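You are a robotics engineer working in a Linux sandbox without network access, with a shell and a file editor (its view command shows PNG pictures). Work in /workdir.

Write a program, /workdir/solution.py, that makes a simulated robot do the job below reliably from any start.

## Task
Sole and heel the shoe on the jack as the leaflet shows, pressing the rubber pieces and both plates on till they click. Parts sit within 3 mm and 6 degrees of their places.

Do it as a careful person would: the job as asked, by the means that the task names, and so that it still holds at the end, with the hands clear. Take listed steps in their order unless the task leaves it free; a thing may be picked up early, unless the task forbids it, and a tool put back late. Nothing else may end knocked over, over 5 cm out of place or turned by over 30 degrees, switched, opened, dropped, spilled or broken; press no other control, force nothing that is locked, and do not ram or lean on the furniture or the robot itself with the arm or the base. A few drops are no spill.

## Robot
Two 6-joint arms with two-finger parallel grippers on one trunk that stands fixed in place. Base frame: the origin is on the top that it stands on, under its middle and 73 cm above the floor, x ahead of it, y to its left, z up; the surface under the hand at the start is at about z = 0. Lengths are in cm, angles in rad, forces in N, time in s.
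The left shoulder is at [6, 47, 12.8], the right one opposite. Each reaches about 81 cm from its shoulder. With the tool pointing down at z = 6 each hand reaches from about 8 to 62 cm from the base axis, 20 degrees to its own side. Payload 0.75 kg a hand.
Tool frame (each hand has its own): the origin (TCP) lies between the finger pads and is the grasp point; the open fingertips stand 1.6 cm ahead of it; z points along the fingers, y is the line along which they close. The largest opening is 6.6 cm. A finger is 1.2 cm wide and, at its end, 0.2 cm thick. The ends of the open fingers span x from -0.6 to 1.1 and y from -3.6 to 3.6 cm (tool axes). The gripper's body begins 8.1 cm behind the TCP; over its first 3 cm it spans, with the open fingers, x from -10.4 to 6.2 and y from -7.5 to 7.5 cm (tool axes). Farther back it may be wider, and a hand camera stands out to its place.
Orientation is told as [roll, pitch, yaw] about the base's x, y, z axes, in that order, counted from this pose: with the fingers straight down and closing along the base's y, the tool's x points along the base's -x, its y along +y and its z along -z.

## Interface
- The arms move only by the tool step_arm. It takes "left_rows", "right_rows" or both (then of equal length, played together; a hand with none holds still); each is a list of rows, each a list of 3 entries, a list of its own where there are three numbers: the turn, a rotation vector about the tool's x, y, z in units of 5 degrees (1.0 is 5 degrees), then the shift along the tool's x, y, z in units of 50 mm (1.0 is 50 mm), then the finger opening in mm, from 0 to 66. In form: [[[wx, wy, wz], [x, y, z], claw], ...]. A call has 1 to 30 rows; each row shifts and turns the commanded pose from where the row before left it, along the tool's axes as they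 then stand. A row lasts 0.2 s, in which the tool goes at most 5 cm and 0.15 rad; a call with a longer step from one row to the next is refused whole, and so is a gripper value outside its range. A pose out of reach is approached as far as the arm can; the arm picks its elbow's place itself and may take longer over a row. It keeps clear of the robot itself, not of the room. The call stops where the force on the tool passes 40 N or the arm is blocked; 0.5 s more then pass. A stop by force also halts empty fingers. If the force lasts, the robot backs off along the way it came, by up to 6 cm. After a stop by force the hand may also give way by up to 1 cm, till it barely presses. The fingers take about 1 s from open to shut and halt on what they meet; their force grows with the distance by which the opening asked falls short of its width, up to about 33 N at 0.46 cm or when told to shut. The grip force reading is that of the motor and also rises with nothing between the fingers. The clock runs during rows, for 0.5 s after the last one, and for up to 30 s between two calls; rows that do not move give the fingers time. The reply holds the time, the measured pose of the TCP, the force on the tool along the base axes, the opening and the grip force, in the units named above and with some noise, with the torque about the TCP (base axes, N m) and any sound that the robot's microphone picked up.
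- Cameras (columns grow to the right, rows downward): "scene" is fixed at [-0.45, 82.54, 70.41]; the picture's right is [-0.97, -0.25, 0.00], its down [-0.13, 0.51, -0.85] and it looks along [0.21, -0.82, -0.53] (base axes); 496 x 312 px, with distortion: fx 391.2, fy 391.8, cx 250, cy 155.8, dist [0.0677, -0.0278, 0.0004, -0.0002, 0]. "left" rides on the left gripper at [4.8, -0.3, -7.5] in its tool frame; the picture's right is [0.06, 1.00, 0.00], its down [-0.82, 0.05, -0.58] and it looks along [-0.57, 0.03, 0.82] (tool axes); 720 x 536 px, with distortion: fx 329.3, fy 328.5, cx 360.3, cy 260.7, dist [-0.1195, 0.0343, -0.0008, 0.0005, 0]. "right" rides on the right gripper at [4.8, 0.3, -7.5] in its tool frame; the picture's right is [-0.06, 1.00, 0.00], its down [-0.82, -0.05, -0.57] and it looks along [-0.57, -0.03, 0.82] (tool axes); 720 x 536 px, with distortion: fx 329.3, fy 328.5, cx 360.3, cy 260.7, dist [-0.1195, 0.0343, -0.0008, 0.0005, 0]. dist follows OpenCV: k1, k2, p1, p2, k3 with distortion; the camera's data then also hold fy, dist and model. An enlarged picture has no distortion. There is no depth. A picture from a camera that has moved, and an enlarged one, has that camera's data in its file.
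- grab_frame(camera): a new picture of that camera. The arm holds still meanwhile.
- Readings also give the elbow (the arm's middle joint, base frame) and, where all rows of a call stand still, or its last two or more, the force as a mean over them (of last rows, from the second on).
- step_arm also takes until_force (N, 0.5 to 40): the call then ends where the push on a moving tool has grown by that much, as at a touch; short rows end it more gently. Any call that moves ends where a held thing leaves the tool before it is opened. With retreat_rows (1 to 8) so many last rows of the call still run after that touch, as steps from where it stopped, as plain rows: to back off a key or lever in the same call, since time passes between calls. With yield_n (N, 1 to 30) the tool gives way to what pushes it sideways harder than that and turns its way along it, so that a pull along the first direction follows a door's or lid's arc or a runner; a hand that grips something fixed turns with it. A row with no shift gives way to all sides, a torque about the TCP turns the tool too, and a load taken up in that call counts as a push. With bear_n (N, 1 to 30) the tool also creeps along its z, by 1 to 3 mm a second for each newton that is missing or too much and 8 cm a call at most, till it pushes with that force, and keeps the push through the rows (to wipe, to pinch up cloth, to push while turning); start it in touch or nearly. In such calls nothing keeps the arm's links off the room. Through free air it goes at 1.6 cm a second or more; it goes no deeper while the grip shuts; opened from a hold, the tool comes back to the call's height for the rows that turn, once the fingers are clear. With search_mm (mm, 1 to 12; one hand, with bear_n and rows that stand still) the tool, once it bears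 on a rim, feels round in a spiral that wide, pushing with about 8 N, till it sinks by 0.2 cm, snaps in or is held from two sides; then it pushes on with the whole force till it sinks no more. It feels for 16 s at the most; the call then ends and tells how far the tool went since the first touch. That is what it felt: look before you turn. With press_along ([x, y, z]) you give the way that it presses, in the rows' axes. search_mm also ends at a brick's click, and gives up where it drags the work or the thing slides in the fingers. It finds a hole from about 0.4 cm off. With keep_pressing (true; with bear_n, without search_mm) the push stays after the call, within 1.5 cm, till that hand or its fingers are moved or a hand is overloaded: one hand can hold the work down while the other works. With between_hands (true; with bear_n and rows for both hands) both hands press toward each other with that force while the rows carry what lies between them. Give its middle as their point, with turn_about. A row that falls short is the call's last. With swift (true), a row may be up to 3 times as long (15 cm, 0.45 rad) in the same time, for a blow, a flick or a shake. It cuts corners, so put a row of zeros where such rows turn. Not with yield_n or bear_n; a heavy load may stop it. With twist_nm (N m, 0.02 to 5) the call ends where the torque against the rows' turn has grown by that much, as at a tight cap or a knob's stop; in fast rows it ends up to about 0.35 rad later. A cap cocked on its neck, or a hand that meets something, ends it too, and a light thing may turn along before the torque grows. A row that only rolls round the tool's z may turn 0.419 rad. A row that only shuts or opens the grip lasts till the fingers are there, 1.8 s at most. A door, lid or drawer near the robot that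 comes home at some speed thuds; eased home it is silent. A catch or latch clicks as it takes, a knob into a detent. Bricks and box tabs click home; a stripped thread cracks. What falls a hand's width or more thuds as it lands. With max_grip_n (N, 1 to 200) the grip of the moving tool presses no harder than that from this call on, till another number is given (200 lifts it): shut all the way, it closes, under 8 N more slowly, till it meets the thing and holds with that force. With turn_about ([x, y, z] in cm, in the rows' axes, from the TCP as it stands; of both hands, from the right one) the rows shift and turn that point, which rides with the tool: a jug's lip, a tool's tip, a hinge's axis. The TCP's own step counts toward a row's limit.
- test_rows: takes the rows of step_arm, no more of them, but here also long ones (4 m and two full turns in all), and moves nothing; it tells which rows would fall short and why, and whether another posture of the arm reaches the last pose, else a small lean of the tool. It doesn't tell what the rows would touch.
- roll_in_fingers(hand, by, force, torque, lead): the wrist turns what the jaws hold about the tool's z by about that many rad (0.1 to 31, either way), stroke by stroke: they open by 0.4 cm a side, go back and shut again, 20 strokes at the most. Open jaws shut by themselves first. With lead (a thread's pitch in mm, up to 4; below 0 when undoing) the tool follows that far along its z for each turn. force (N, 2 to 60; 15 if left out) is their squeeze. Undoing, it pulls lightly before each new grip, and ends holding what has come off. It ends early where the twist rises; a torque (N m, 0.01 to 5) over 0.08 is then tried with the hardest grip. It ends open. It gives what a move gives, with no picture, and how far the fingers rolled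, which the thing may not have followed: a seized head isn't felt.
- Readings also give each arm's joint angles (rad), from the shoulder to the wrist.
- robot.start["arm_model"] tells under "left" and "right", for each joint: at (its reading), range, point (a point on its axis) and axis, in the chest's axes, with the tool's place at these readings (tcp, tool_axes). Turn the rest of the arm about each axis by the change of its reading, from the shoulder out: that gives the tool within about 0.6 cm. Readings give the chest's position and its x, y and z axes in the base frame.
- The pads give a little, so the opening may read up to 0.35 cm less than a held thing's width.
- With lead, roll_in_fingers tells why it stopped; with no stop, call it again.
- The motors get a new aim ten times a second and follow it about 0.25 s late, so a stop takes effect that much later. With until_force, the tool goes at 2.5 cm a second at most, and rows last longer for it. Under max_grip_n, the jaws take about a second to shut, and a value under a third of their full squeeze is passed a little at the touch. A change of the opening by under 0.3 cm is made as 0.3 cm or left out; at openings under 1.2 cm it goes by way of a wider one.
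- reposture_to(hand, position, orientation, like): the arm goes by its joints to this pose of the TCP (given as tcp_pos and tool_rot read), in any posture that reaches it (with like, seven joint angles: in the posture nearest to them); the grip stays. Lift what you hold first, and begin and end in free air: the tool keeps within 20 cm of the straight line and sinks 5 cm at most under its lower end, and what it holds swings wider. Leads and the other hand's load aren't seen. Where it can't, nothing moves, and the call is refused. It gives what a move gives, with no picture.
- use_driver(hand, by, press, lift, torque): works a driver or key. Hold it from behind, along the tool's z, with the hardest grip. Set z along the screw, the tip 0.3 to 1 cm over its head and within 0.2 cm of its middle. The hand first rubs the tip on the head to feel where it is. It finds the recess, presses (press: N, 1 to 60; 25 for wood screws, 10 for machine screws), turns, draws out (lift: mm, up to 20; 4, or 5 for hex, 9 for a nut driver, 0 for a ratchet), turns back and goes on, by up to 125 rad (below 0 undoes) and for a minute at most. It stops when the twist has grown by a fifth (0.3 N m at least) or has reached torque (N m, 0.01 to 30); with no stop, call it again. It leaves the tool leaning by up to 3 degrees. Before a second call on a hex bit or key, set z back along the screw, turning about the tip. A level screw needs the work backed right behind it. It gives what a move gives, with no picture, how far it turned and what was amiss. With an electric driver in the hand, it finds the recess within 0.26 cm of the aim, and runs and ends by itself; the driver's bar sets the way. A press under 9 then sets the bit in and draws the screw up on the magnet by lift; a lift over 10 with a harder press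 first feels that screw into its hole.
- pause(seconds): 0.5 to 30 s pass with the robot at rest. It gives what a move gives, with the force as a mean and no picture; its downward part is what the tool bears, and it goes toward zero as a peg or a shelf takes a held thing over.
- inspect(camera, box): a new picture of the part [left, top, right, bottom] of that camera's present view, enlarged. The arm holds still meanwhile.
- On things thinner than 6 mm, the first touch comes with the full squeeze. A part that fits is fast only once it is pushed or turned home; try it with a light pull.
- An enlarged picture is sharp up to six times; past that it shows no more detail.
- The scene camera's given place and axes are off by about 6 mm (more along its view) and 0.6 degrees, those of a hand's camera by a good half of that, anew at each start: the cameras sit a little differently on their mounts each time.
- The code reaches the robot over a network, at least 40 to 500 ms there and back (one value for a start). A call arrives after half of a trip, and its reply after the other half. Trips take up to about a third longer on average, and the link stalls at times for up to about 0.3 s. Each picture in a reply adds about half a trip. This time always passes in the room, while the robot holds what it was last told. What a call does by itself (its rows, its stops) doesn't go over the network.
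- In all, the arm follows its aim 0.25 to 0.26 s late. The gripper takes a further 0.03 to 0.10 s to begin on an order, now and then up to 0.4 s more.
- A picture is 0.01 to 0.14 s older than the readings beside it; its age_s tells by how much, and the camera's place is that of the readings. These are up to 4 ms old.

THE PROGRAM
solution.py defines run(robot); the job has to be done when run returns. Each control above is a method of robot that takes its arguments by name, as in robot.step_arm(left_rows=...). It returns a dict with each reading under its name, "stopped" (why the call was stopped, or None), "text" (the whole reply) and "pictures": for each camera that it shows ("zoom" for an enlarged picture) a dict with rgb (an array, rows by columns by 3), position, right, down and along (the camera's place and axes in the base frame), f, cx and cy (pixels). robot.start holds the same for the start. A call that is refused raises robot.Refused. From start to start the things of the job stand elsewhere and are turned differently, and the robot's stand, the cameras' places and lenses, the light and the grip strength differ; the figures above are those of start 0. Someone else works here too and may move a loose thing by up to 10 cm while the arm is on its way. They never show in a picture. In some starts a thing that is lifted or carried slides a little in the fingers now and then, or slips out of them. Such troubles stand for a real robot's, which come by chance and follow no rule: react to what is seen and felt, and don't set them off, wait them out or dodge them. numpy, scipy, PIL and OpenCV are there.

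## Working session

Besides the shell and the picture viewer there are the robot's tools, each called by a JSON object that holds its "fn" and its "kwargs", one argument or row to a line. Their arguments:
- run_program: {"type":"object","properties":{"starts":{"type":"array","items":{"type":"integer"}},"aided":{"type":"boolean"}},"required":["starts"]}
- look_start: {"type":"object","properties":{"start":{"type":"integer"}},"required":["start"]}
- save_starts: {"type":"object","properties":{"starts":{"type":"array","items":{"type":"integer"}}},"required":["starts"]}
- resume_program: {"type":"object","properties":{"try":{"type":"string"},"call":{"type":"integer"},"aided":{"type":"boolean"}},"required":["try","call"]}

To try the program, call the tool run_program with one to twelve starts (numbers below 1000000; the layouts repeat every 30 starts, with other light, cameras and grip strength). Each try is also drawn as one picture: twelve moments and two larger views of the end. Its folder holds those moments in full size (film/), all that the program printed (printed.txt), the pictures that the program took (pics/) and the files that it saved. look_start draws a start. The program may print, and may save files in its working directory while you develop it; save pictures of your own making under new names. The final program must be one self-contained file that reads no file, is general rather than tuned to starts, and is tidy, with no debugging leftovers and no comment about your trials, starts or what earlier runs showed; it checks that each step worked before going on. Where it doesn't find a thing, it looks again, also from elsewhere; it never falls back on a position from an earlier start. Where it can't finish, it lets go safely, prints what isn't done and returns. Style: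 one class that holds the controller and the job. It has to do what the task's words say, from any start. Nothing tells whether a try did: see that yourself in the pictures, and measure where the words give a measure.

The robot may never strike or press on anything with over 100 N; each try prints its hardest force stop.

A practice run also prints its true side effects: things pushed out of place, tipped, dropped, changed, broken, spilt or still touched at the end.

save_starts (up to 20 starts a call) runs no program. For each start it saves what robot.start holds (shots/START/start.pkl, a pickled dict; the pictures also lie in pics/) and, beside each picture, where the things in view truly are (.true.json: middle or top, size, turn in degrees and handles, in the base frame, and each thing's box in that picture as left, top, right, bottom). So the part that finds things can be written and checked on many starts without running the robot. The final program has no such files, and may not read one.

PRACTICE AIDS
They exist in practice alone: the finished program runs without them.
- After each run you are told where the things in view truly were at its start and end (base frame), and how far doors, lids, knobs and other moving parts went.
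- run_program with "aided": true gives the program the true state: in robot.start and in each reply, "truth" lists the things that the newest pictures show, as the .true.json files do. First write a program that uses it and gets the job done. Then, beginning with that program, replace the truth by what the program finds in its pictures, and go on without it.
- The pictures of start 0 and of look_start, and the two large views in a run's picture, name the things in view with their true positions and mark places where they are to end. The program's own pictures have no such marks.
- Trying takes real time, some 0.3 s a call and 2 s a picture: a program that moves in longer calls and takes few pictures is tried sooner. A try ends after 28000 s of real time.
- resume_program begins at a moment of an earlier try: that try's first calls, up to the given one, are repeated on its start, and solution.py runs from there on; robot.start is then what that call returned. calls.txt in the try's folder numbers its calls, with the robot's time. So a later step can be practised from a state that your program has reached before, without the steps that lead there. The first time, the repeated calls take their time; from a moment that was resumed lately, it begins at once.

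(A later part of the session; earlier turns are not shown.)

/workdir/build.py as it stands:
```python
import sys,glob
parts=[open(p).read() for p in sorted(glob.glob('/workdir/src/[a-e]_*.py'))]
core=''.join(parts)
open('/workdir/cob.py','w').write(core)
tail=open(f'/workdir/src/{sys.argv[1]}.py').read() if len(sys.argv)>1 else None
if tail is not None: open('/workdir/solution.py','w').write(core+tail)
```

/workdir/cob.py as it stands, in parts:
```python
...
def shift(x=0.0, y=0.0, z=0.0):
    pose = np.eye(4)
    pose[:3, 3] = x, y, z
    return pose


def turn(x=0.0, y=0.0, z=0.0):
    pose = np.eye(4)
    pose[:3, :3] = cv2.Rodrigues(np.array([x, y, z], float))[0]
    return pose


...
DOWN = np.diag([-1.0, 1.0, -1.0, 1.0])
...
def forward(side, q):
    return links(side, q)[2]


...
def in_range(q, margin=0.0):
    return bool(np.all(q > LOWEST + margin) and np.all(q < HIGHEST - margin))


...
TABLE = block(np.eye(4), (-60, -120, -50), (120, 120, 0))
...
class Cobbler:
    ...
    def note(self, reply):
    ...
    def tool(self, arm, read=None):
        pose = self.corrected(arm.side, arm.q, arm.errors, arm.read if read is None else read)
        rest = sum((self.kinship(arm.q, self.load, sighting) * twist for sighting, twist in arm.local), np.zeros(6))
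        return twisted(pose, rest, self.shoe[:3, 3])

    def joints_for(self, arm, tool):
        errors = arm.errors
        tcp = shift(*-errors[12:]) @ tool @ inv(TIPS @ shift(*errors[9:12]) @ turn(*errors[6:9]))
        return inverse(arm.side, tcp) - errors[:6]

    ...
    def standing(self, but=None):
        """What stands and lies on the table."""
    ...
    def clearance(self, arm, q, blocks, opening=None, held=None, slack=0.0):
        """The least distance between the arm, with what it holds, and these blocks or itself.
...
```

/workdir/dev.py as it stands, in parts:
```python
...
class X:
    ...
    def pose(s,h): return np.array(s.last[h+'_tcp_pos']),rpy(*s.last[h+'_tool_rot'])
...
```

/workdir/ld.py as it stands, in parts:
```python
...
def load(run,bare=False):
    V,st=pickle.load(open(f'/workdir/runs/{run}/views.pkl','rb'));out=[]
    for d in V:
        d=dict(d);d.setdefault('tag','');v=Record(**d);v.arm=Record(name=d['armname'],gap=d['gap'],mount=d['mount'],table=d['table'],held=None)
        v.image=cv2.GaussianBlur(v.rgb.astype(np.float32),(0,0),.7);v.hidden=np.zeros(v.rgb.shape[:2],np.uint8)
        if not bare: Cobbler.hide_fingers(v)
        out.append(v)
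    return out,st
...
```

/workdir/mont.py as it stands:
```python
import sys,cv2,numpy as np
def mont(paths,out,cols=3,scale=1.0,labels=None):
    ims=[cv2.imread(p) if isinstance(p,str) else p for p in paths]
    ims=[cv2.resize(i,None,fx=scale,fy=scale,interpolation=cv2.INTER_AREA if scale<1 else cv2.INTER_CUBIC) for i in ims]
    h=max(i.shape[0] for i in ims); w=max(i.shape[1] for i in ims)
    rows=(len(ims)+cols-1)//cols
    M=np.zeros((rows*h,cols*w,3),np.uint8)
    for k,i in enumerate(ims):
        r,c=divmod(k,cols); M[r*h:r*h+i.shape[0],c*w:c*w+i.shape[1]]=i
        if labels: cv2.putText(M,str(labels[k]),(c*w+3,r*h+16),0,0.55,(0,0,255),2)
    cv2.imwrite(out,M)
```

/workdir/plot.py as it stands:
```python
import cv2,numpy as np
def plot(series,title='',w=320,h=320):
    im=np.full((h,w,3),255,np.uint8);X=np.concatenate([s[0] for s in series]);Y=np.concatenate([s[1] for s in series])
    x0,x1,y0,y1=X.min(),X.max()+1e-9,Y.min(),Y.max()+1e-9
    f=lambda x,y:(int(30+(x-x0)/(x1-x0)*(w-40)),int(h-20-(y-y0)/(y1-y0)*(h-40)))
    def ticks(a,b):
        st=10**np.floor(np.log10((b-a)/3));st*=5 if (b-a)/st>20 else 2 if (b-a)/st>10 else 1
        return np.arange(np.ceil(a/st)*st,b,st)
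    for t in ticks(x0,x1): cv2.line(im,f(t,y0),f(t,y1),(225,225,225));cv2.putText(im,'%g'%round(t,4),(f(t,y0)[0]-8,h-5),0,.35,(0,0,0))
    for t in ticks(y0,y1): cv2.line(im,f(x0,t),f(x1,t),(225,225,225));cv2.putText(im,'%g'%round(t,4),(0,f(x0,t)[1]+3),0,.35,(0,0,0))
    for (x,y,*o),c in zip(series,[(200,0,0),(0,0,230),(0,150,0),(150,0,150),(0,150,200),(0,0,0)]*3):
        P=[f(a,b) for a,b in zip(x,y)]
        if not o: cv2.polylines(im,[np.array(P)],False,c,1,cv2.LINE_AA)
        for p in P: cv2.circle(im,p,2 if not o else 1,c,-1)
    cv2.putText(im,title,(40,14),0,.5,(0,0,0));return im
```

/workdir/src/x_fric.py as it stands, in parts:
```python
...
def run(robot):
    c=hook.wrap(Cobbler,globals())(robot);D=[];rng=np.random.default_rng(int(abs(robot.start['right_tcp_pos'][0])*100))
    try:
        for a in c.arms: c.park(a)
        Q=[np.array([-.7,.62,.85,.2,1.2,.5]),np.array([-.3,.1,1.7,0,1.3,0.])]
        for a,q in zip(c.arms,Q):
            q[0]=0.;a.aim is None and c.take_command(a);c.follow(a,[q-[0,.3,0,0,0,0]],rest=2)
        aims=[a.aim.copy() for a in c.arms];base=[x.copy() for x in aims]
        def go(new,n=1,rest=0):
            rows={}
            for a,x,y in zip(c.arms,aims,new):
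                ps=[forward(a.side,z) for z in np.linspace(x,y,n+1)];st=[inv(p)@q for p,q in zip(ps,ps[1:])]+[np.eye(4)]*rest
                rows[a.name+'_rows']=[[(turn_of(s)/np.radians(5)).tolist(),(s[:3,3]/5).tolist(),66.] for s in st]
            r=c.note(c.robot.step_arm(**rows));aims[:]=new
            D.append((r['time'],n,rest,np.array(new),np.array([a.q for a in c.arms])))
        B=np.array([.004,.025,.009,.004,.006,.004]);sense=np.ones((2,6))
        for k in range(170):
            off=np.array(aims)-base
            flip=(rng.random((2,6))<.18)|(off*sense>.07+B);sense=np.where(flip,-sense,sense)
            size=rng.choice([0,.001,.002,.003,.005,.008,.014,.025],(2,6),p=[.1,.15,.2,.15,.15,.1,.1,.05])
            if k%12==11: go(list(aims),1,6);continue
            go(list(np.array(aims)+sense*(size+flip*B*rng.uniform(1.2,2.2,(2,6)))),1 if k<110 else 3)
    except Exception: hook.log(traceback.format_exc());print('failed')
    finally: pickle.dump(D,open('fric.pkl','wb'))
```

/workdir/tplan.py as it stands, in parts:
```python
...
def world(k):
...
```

```bash
cd /workdir; cat > tf2.py <<'E'
import pickle,numpy as np
np.set_printoptions(precision=2,suppress=True,linewidth=220)
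for r in ('018_start0','018_start8'):
    D=pickle.load(open(f'runs/{r}/fric.pkl','rb'));Q=np.array([d[4] for d in D])*1e3
    for a in range(2):
        P=np.arange(2.05,9,.002);out=[]
        for j in range(6):
            q=Q[:,a,j];m=np.abs(np.diff(q,prepend=q[0]))>1.5;s=np.sign(np.diff(q,prepend=q[0]))
            R=sum(np.abs(np.exp(2j*np.pi*q[m&(s==k)][:,None]/P).sum(0)) for k in(1,-1))/m.sum();out.append('%.3f(%.2f)'%(P[R.argmax()],R.max()))
        print(r,a,out)
E
python tf2.py
python - <<'E'
s=open('/workdir/src/x_fric.py').read()
s=s.replace('''            rows={}
''','''            rows={}
            if mode=='C':
                for a,y in zip(c.arms,new):
                    tcp=forward(a.side,y);r=c.note(c.robot.reposture_to(hand=a.name,position=tcp[:3,3].tolist(),like=np.insert(y,2,0.).tolist(),orientation=Rotation.from_matrix((tcp@DOWN)[:3,:3]).as_euler('xyz').tolist()))
                aims[:]=new;D.append((r['time'],n,rest,np.array(new),np.array([a.q for a in c.arms])));return
''').replace("+[np.eye(4)]*rest","+[np.eye(4)]*rest+[turn(z=w) for w in (.012,-.024,.024,-.012)]").replace("    try:\n","    mode='C' if abs(robot.start['right_tcp_pos'][0]-27.23)<.3 else 'B';print(mode)\n    try:\n").replace('range(170)','range(110)')
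open('/workdir/src/x_fric.py','w').write(s)
E
python build.py x_fric
```

```text
018_start0 0 ['2.344(0.52)', '2.342(0.60)', '2.340(0.63)', '2.342(0.55)', '2.340(0.59)', '2.338(0.60)']
018_start0 1 ['2.342(0.58)', '2.340(0.56)', '2.344(0.61)', '2.338(0.62)', '2.342(0.60)', '2.352(0.55)']
018_start8 0 ['2.342(0.58)', '2.342(0.64)', '2.338(0.65)', '2.340(0.56)', '2.348(0.58)', '2.346(0.59)']
018_start8 1 ['2.338(0.62)', '2.334(0.60)', '2.338(0.57)', '2.326(0.59)', '2.344(0.52)', '2.346(0.60)']
```

{"fn": "run_program", "kwargs": {
  "starts": [0,8]
}}

```text
start 0: the program ran to its end; ended at 211 s after 225 calls; force stops 0; side effects: none; picture: runs/019_start0/film.png
truly, at the start (base frame, cm): steel shank middle [40.0, 4.9, 0.3], turned -137.0 degrees; cork filler middle [28.2, 26.1, 2.0], turned -73.0 degrees; leather outsole middle [12.9, 15.5, 1.2], turned 155.0 degrees; brown heel lift middle [25.0, -25.0, 2.1], turned -101.0 degrees; tan heel lift middle [34.2, -26.8, 2.1], turned -101.0 degrees; brown heel lift middle [32.4, -35.8, 2.1], turned -101.0 degrees; tan heel lift middle [23.2, -34.0, 2.1], turned -101.0 degrees; rubber heel piece middle [21.4, -43.0, 2.1], turned -101.0 degrees; brass heel plate middle [31.1, -42.3, 1.8], turned -101.0 degrees; steel toe plate middle [30.1, -47.9, 2.0], turned -101.0 degrees; rubber grip pad middle [30.9, 17.3, 1.8], turned -73.0 degrees; lasted shoe middle [27.5, -6.0, 10.3], turned -90.0 degrees; heel parts board middle [27.7, -35.1, 0.9], turned -101.0 degrees; leaflet middle [57.0, -24.6, 13.3], turned -93.0 degrees; sole parts board middle [22.0, 25.8, 1.8], turned -73.0 degrees
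truly, at the end (base frame, cm): steel shank middle [40.0, 4.9, 0.3], turned -137.0 degrees; cork filler middle [28.2, 26.1, 2.0], turned -73.0 degrees; leather outsole middle [12.9, 15.5, 1.2], turned 155.0 degrees; brown heel lift middle [25.0, -25.0, 2.1], turned -101.0 degrees; tan heel lift middle [23.2, -34.0, 2.1], turned -101.0 degrees; rubber heel piece middle [21.4, -43.0, 2.1], turned -101.0 degrees; brass heel plate middle [31.1, -42.3, 1.8], turned -101.0 degrees; steel toe plate middle [30.1, -47.9, 2.0], turned -101.0 degrees; rubber grip pad middle [30.9, 17.3, 1.8], turned -73.0 degrees; heel parts board middle [27.7, -35.1, 0.9], turned -101.0 degrees; leaflet middle [57.0, -24.6, 13.3], turned -93.0 degrees
C

start 8: the program ran to its end; ended at 203 s after 115 calls; force stops 0; side effects: none; picture: runs/019_start8/film.png
truly, at the start (base frame, cm): steel shank middle [41.7, 6.0, 0.3], turned -146.0 degrees; cork filler middle [25.5, 23.5, 2.0], turned -98.0 degrees; leather outsole middle [30.5, 40.1, 0.9], turned -63.0 degrees; brown heel lift middle [27.2, -30.5, 2.1], turned -103.0 degrees; tan heel lift middle [36.4, -32.7, 2.1], turned -103.0 degrees; brown heel lift middle [34.2, -41.7, 2.1], turned -103.0 degrees; tan heel lift middle [25.1, -39.5, 2.1], turned -103.0 degrees; rubber heel piece middle [23.0, -48.4, 2.1], turned -103.0 degrees; brass heel plate middle [32.7, -48.1, 1.8], turned -103.0 degrees; steel toe plate middle [31.5, -53.7, 2.0], turned -103.0 degrees; rubber grip pad middle [24.2, 14.4, 1.8], turned -98.0 degrees; lasted shoe middle [27.5, -6.0, 10.3], turned -90.0 degrees; heel parts board middle [29.6, -40.8, 0.9], turned -103.0 degrees; sole parts board middle [19.8, 25.8, 1.8], turned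 -98.0 degrees; leaflet middle [61.9, -26.9, 13.3], turned -91.0 degrees
truly, at the end (base frame, cm): steel shank middle [41.7, 6.0, 0.3], turned -146.0 degrees; cork filler middle [25.5, 23.5, 2.0], turned -98.0 degrees; leather outsole middle [30.5, 40.1, 0.9], turned -63.0 degrees; brown heel lift middle [27.2, -30.5, 2.1], turned -103.0 degrees; tan heel lift middle [36.4, -32.7, 2.1], turned -103.0 degrees; brown heel lift middle [34.2, -41.7, 2.1], turned -103.0 degrees; tan heel lift middle [25.1, -39.5, 2.1], turned -103.0 degrees; rubber heel piece middle [23.0, -48.4, 2.1], turned -103.0 degrees; brass heel plate middle [32.7, -48.1, 1.8], turned -103.0 degrees; steel toe plate middle [31.5, -53.7, 2.0], turned -103.0 degrees; rubber grip pad middle [24.2, 14.4, 1.8], turned -98.0 degrees; heel parts board middle [29.6, -40.8, 0.9], turned -103.0 degrees; leaflet middle [61.9, -26.9, 13.3], turned -91.0 degrees
B
```

```bash
cd /workdir; sed -i "s/('018_start0','018_start8')/('019_start0','019_start8')/; /if r\[-1\]=='0' and a==1/,\$d" tf.py; python tf.py 2>/dev/null; cat > tf3.py <<'E'
import pickle,numpy as np
from plot import plot
from mont import mont
I=[]
for r in ('019_start0','019_start8'):
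    D=pickle.load(open(f'runs/{r}/fric.pkl','rb'));A=np.array([d[3] for d in D])*1e3;Q=np.array([d[4] for d in D])*1e3
    for a in range(2):
        for j in range(6):
            dq=np.diff(Q[:,a,j]);lead=(A-Q)[1:,a,j]
            I.append(plot([(np.clip(dq,-15,15),lead,1)],f'{r[4:]} arm{a} j{j}',310,250))
mont(I,'v/a.png',6)
E
python tf3.py
```

```text
019_start0 0 std mrad/mm [2.8 4.8 2.2 0.6 0.6 1.6] rest [3.2 4.4 2.1 0.5 0.6 1.3] n3 [nan nan nan nan nan nan] diff [3.4 5.6 2.3 0.7 0.7 1.7]
   ac [array([2.8, 3.3, 4.6, 3.3, 3.5, 4.2]), array([ 0.8, -0.1, -0.7,  1.2,  0.1, -0.2])]
   corr with step [-5.3 -3.2 -3.9 -1.9 -2.6 -1.2]
019_start0 1 std mrad/mm [2.4 3.4 2.6 0.5 0.5 0.9] rest [2.6 1.7 1.0 0.5 0.2 0.5] n3 [nan nan nan nan nan nan] diff [3.2 4.7 3.1 0.7 0.7 1.1]
   ac [array([ 1.2,  0.2,  3.1,  2.0, -1.1,  1.5]), array([-0.7, -1.2, -0.4,  1.9,  0.4,  0.7])]
   corr with step [-4.6 -5.1 -4.5 -4.7 -5.6 -4.9]
019_start8 0 std mrad/mm [1.6 3.8 2.0 0.7 0.5 1.7] rest [0.8 2.6 2.3 0.7 0.3 1.3] n3 [nan nan nan nan nan nan] diff [2.2 4.0 2.7 0.6 0.7 1.6]
   ac [array([0.8, 4.7, 1.3, 6.0, 1.7, 5.7]), array([-2.2,  0.6,  1.4,  3.8,  0.7,  1.8])]
   corr with step [-2.5 -1.3  0.4 -1.6 -1.0 -1.4]
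019_start8 1 std mrad/mm [1.9 2.4 2.1 0.4 0.4 0.7] rest [2.0 2.4 2.4 0.5 0.4 0.8] n3 [nan nan nan nan nan nan] diff [2.6 3.0 2.8 0.5 0.5 0.9]
   ac [array([0.9, 2.1, 1.2, 1.3, 1.6, 3.2]), array([-1.3,  0.7,  1.2,  0.7, -0.3,  2.2])]
   corr with step [-0.5 -3.2 -0.9 -2.7 -2.2 -2.9]
```

View /workdir/v/a.png

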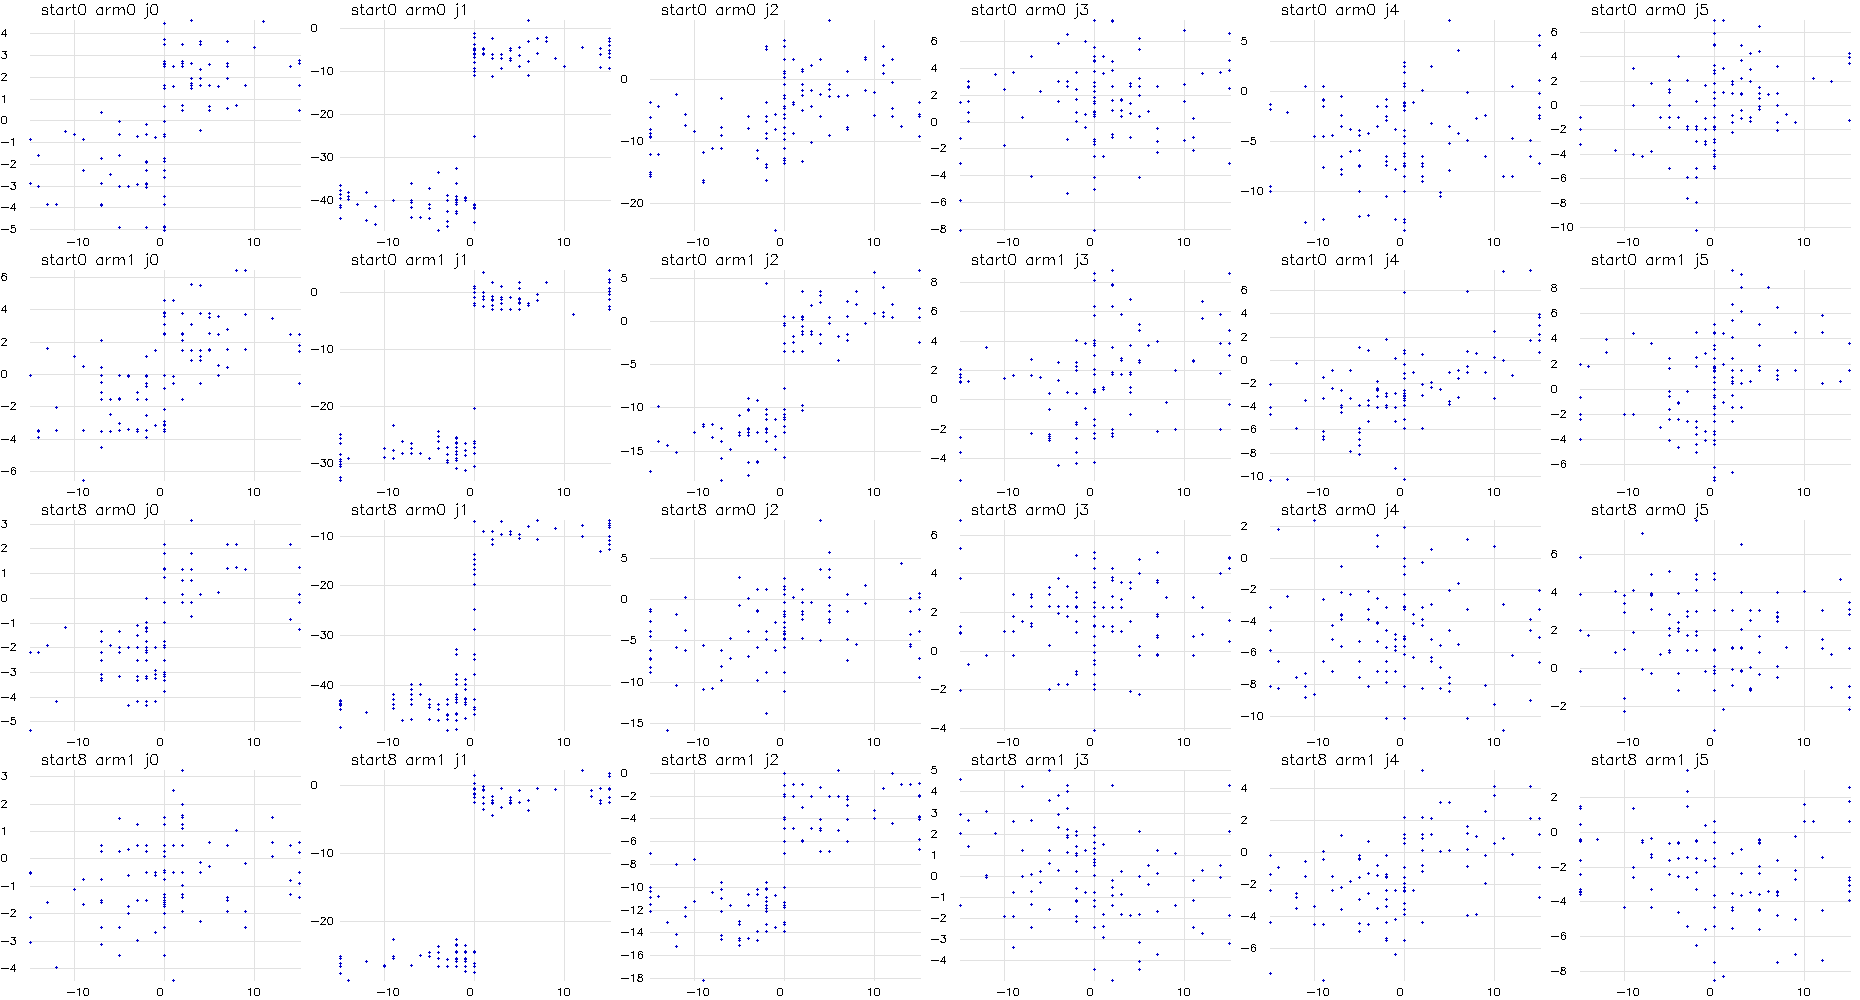

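```bash
cd /workdir
cat > tp2.py <<'E'
from tplan import *
def why(c,th):
    p=th.part;goal=c.shoe@p.seat;blocks=c.standing(th)+[TABLE]
    for arm in c.arms:
        for h in th.holds:
            if (th.pose[:3,:3]@h.up)[2]<.6: continue
            s=c.joints_for(arm,th.pose@h.tool);e=c.joints_for(arm,shift(z=3)@goal@h.tool)
            if in_range(e,.08):
                lifted=shift(*.45*h.up)@h.tool
                r=[c.clearance(arm,c.joints_for(arm,t),blocks,o,slack=.8) for t,o in [(th.pose@lifted,min(6.6,h.width+1)),(goal@lifted,h.width+.4)]]
                print(arm.name,h.tool[:3,3],'dir',(th.pose@h.tool)[:3,2],s,in_range(s,.08),np.array(r))
for k,i in ((0,2),(4,2),(1,7),(4,8),(24,4)):
    c=world(k);print('==',k,c.things[i].part.name,c.things[i].pose[:3,3]);why(c,c.things[i])
E
python tp2.py | awk '/^==/{n=0} n++<14' | cut -c1-170
```

```text
== 0 leather outsole [12.865 15.516  1.583]
left [-3.586  0.309 -0.772] dir [-0.82   0.308 -0.483] [ 0.967  0.757  1.482  0.544  1.839 -2.636] True [-0.998  0.913]
left [-3.576  0.308 -0.813] dir [-0.759  0.288 -0.584] [ 0.985  0.682  1.543  0.5    1.739 -2.629] True [-1.417  1.253]
left [-3.568  0.308 -0.861] dir [-0.687  0.264 -0.677] [ 1.007  0.609  1.606  0.456  1.636 -2.615] True [-0.698  1.246]
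left [-3.567  0.306 -0.915] dir [-0.605  0.236 -0.76 ] [ 1.034  0.537  1.671  0.411  1.53  -2.593] True [0.413 1.238]
left [-3.583  0.303 -0.978] dir [-0.514  0.205 -0.833] [ 1.065  0.467  1.737  0.362  1.423 -2.563] True [0.604 1.227]
left [-3.628  0.297 -1.054] dir [-0.417  0.171 -0.893] [ 1.1    0.401  1.803  0.309  1.314 -2.521] True [0.616 1.213]
left [-3.717  0.287 -1.146] dir [-0.313  0.134 -0.94 ] [ 1.14   0.341  1.868  0.247  1.206 -2.467] True [0.643 1.191]
left [-3.841  0.273 -1.252] dir [-0.204  0.095 -0.974] [ 1.184  0.286  1.931  0.173  1.098 -2.396] True [0.671 1.165]
left [-4.003  0.259 -1.244] dir [-0.093  0.055 -0.994] [ 1.233  0.237  1.991  0.083  0.998 -2.304] True [0.691 1.253]
left [-4.129  0.249 -1.224] dir [ 0.02   0.014 -1.   ] [ 1.288  0.195  2.051 -0.029  0.904 -2.185] True [0.643 1.288]
left [-4.129  0.249 -1.224] dir [ 0.02   0.014 -1.   ] [ 1.27   0.207  2.032 -0.029  0.911  0.939] True [0.643 1.288]
left [-4.003  0.259 -1.244] dir [-0.093  0.055 -0.994] [1.217 0.252 1.971 0.081 1.004 0.823] True [0.04  1.253]
left [-3.841  0.273 -1.252] dir [-0.204  0.095 -0.974] [1.169 0.304 1.91  0.17  1.103 0.733] True [-0.359  1.165]
== 4 leather outsole [24.862 31.899  1.583]
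left [-3.586  0.309 -0.772] dir [-0.872 -0.082 -0.483] [ 0.319  0.63   1.744  0.368  1.781 -2.829] True [-0.367  0.913]
left [-3.576  0.308 -0.813] dir [-0.808 -0.073 -0.584] [ 0.334  0.551  1.803  0.343  1.682 -2.818] True [0.17  1.253]
left [-3.568  0.308 -0.861] dir [-0.733 -0.064 -0.677] [ 0.353  0.472  1.866  0.318  1.58  -2.803] True [0.278 1.246]
left [-3.567  0.306 -0.915] dir [-0.647 -0.053 -0.76 ] [ 0.375  0.393  1.931  0.292  1.475 -2.782] True [0.249 1.238]
left [-3.583  0.303 -0.978] dir [-0.552 -0.041 -0.833] [ 0.402  0.316  1.999  0.262  1.368 -2.753] True [0.457 1.227]
left [-3.628  0.297 -1.054] dir [-0.449 -0.029 -0.893] [ 0.433  0.241  2.067  0.228  1.258 -2.716] True [0.443 1.213]
left [-3.717  0.287 -1.146] dir [-0.34  -0.017 -0.94 ] [ 0.469  0.171  2.135  0.186  1.147 -2.667] True [0.434 1.191]
left [-3.841  0.273 -1.252] dir [-0.225 -0.004 -0.974] [ 0.51   0.105  2.204  0.132  1.034 -2.603] True [0.427 1.165]
left [-4.003  0.259 -1.244] dir [-0.108  0.009 -0.994] [ 0.557  0.043  2.27   0.062  0.926 -2.518] True [0.423 1.253]
left [-4.129  0.249 -1.224] dir [ 0.011  0.022 -1.   ] [ 0.613 -0.013  2.337 -0.033  0.82  -2.401] True [0.405 1.288]
left [-4.212  0.243 -1.192] dir [ 0.13   0.034 -0.991] [ 0.677 -0.06   2.404 -0.164  0.723 -2.242] True [0.476 1.273]
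left [-4.263  0.24  -1.151] dir [ 0.247  0.046 -0.968] [ 0.75  -0.095  2.469 -0.344  0.643 -2.026] True [0.613 1.263]
left [-4.295  0.238 -1.108] dir [ 0.361  0.057 -0.931] [ 0.831 -0.115  2.531 -0.578  0.592 -1.747] True [0.664 1.255]
== 1 rubber heel piece [ 18.6 -34.7   1.8]
left [3.233 0.098 0.422] dir [-0.182 -0.722 -0.667] [ 1.35   1.196  0.442  0.495  0.785 -0.69 ] False [0.744 3.801]
left [3.23  0.098 0.38 ] dir [-0.161 -0.639 -0.752] [ 1.361  1.173  0.442  0.381  0.897 -0.598] False [0.563 3.801]
left [3.222 0.097 0.332] dir [-0.138 -0.548 -0.825] [ 1.374  1.155  0.442  0.29   1.011 -0.531] False [0.737 3.801]
left [3.205 0.096 0.281] dir [-0.113 -0.448 -0.887] [ 1.386  1.142  0.442  0.216  1.126 -0.482] False [0.751 3.801]
left [3.17  0.095 0.226] dir [-0.086 -0.342 -0.936] [ 1.399  1.133  0.442  0.152  1.24  -0.445] False [0.657 3.801]
left [3.102 0.091 0.169] dir [-0.058 -0.231 -0.971] [ 1.411  1.128  0.442  0.097  1.352 -0.417] False [0.271 3.802]
left [2.988 0.086 0.11 ] dir [-0.029 -0.116 -0.993] [ 1.422  1.127  0.442  0.046  1.462 -0.398] False [-0.042  3.802]
left [2.837 0.078 0.05 ] dir [ 0.  0. -1.] [ 1.433  1.13   0.442 -0.     1.57  -0.384] False [-0.261  3.788]
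left [2.685 0.07  0.11 ] dir [ 0.029  0.116 -0.993] [ 1.444  1.135  0.442 -0.044  1.677 -0.376] False [-0.408  3.797]
left [2.571 0.065 0.169] dir [ 0.058  0.231 -0.971] [ 1.453  1.142  0.442 -0.087  1.782 -0.373] False [-0.435  3.792]
left [2.504 0.061 0.226] dir [ 0.086  0.342 -0.936] [ 1.463  1.153  0.442 -0.129  1.884 -0.374] False [-0.329  3.8  ]
left [2.504 0.061 0.226] dir [ 0.086  0.342 -0.936] [ 1.46   1.149  0.442 -0.13   1.887  2.764] False [-0.382  3.8  ]
left [2.571 0.065 0.169] dir [ 0.058  0.231 -0.971] [ 1.45   1.14   0.442 -0.087  1.784  2.765] False [-0.444  3.792]
== 4 brass heel plate [ 22.1 -32.5   1.8]
left [0.    0.397 0.422] dir [ 0.685 -0.291 -0.667] [ 1.545  1.197  0.442 -0.81   1.21   1.327] False [-1.998  1.45 ]
left [0.    0.393 0.38 ] dir [ 0.607 -0.258 -0.752] [ 1.522  1.175  0.442 -0.677  1.244  1.252] False [-1.042  1.45 ]
left [0.    0.386 0.332] dir [ 0.52  -0.221 -0.825] [ 1.497  1.156  0.442 -0.55   1.287  1.183] False [-0.017  1.45 ]
left [0.    0.369 0.281] dir [ 0.425 -0.18  -0.887] [ 1.471  1.141  0.442 -0.429  1.336  1.123] False [0.464 1.45 ]
left [0.    0.333 0.226] dir [ 0.324 -0.138 -0.936] [ 1.444  1.13   0.442 -0.314  1.391  1.072] False [0.447 1.45 ]
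left [0.    0.266 0.169] dir [ 0.219 -0.093 -0.971] [ 1.418  1.124  0.442 -0.205  1.45   1.028] False [0.423 1.451]
left [0.    0.152 0.11 ] dir [ 0.11  -0.047 -0.993] [ 1.392  1.122  0.442 -0.1    1.513  0.993] False [0.286 1.467]
left [ 0.   -0.    0.05] dir [ 0.  0. -1.] [ 1.367  1.123  0.442 -0.     1.577  0.966] False [0.043 1.518]
left [-0.    -0.152  0.11 ] dir [-0.11   0.047 -0.993] [1.343 1.127 0.442 0.097 1.643 0.945] False [-0.737  1.469]
left [-0.    -0.266  0.169] dir [-0.219  0.093 -0.971] [1.32  1.135 0.442 0.192 1.71  0.931] False [-1.503  1.451]
left [-0.    -0.333  0.226] dir [-0.324  0.138 -0.936] [1.297 1.145 0.442 0.285 1.777 0.923] False [-2.249  1.45 ]
left [-0.    -0.369  0.281] dir [-0.425  0.18  -0.887] [1.277 1.159 0.442 0.377 1.843 0.922] False [-2.965  1.45 ]
left [-0.    -0.386  0.332] dir [-0.52   0.221 -0.825] [1.258 1.175 0.442 0.469 1.909 0.927] False [-2.945  1.45 ]
== 24 tan heel lift [ 36.8  -15.4    1.85]
left [3.233 0.098 0.422] dir [ 0.063 -0.742 -0.667] [ 1.034  1.024  0.76   0.567  0.65  -0.782] True [-0.052  2.302]
left [3.23  0.098 0.38 ] dir [ 0.056 -0.657 -0.752] [ 1.048  1.141  0.468  0.367  0.895 -0.574] False [-0.231  2.302]
left [3.222 0.097 0.332] dir [ 0.048 -0.563 -0.825] [ 1.062  1.134  0.442  0.275  1.026 -0.502] False [0.408 2.303]
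left [3.205 0.096 0.281] dir [ 0.039 -0.46  -0.887] [ 1.077  1.118  0.442  0.203  1.144 -0.452] False [-0.415  2.303]
left [3.17  0.095 0.226] dir [ 0.03  -0.351 -0.936] [ 1.091  1.108  0.442  0.143  1.26  -0.416] False [-1.289  2.303]
left [3.102 0.091 0.169] dir [ 0.02  -0.237 -0.971] [ 1.104  1.104  0.442  0.09   1.374 -0.389] False [-2.2    2.303]
left [2.988 0.086 0.11 ] dir [ 0.01  -0.119 -0.993] [ 1.117  1.103  0.442  0.043  1.485 -0.37 ] False [-3.134  2.304]
left [2.837 0.078 0.05 ] dir [ 0.  0. -1.] [ 1.129  1.107  0.442 -0.     1.593 -0.357] False [-2.944  2.301]
left [2.685 0.07  0.11 ] dir [-0.01   0.119 -0.993] [ 1.141  1.114  0.442 -0.041  1.699 -0.348] False [-3.307  2.302]
left [2.571 0.065 0.169] dir [-0.02   0.237 -0.971] [ 1.151  1.123  0.442 -0.08   1.803 -0.344] False [-3.714  2.302]
left [2.504 0.061 0.226] dir [-0.03   0.351 -0.936] [ 1.161  1.136  0.442 -0.119  1.904 -0.344] False [-3.335  2.302]
left [2.504 0.061 0.226] dir [-0.03   0.351 -0.936] [ 1.158  1.132  0.442 -0.12   1.908  2.793] False [-3.977  2.302]
left [2.571 0.065 0.169] dir [-0.02   0.237 -0.971] [ 1.148  1.12   0.442 -0.081  1.807  2.794] False [-3.682  2.302]
```

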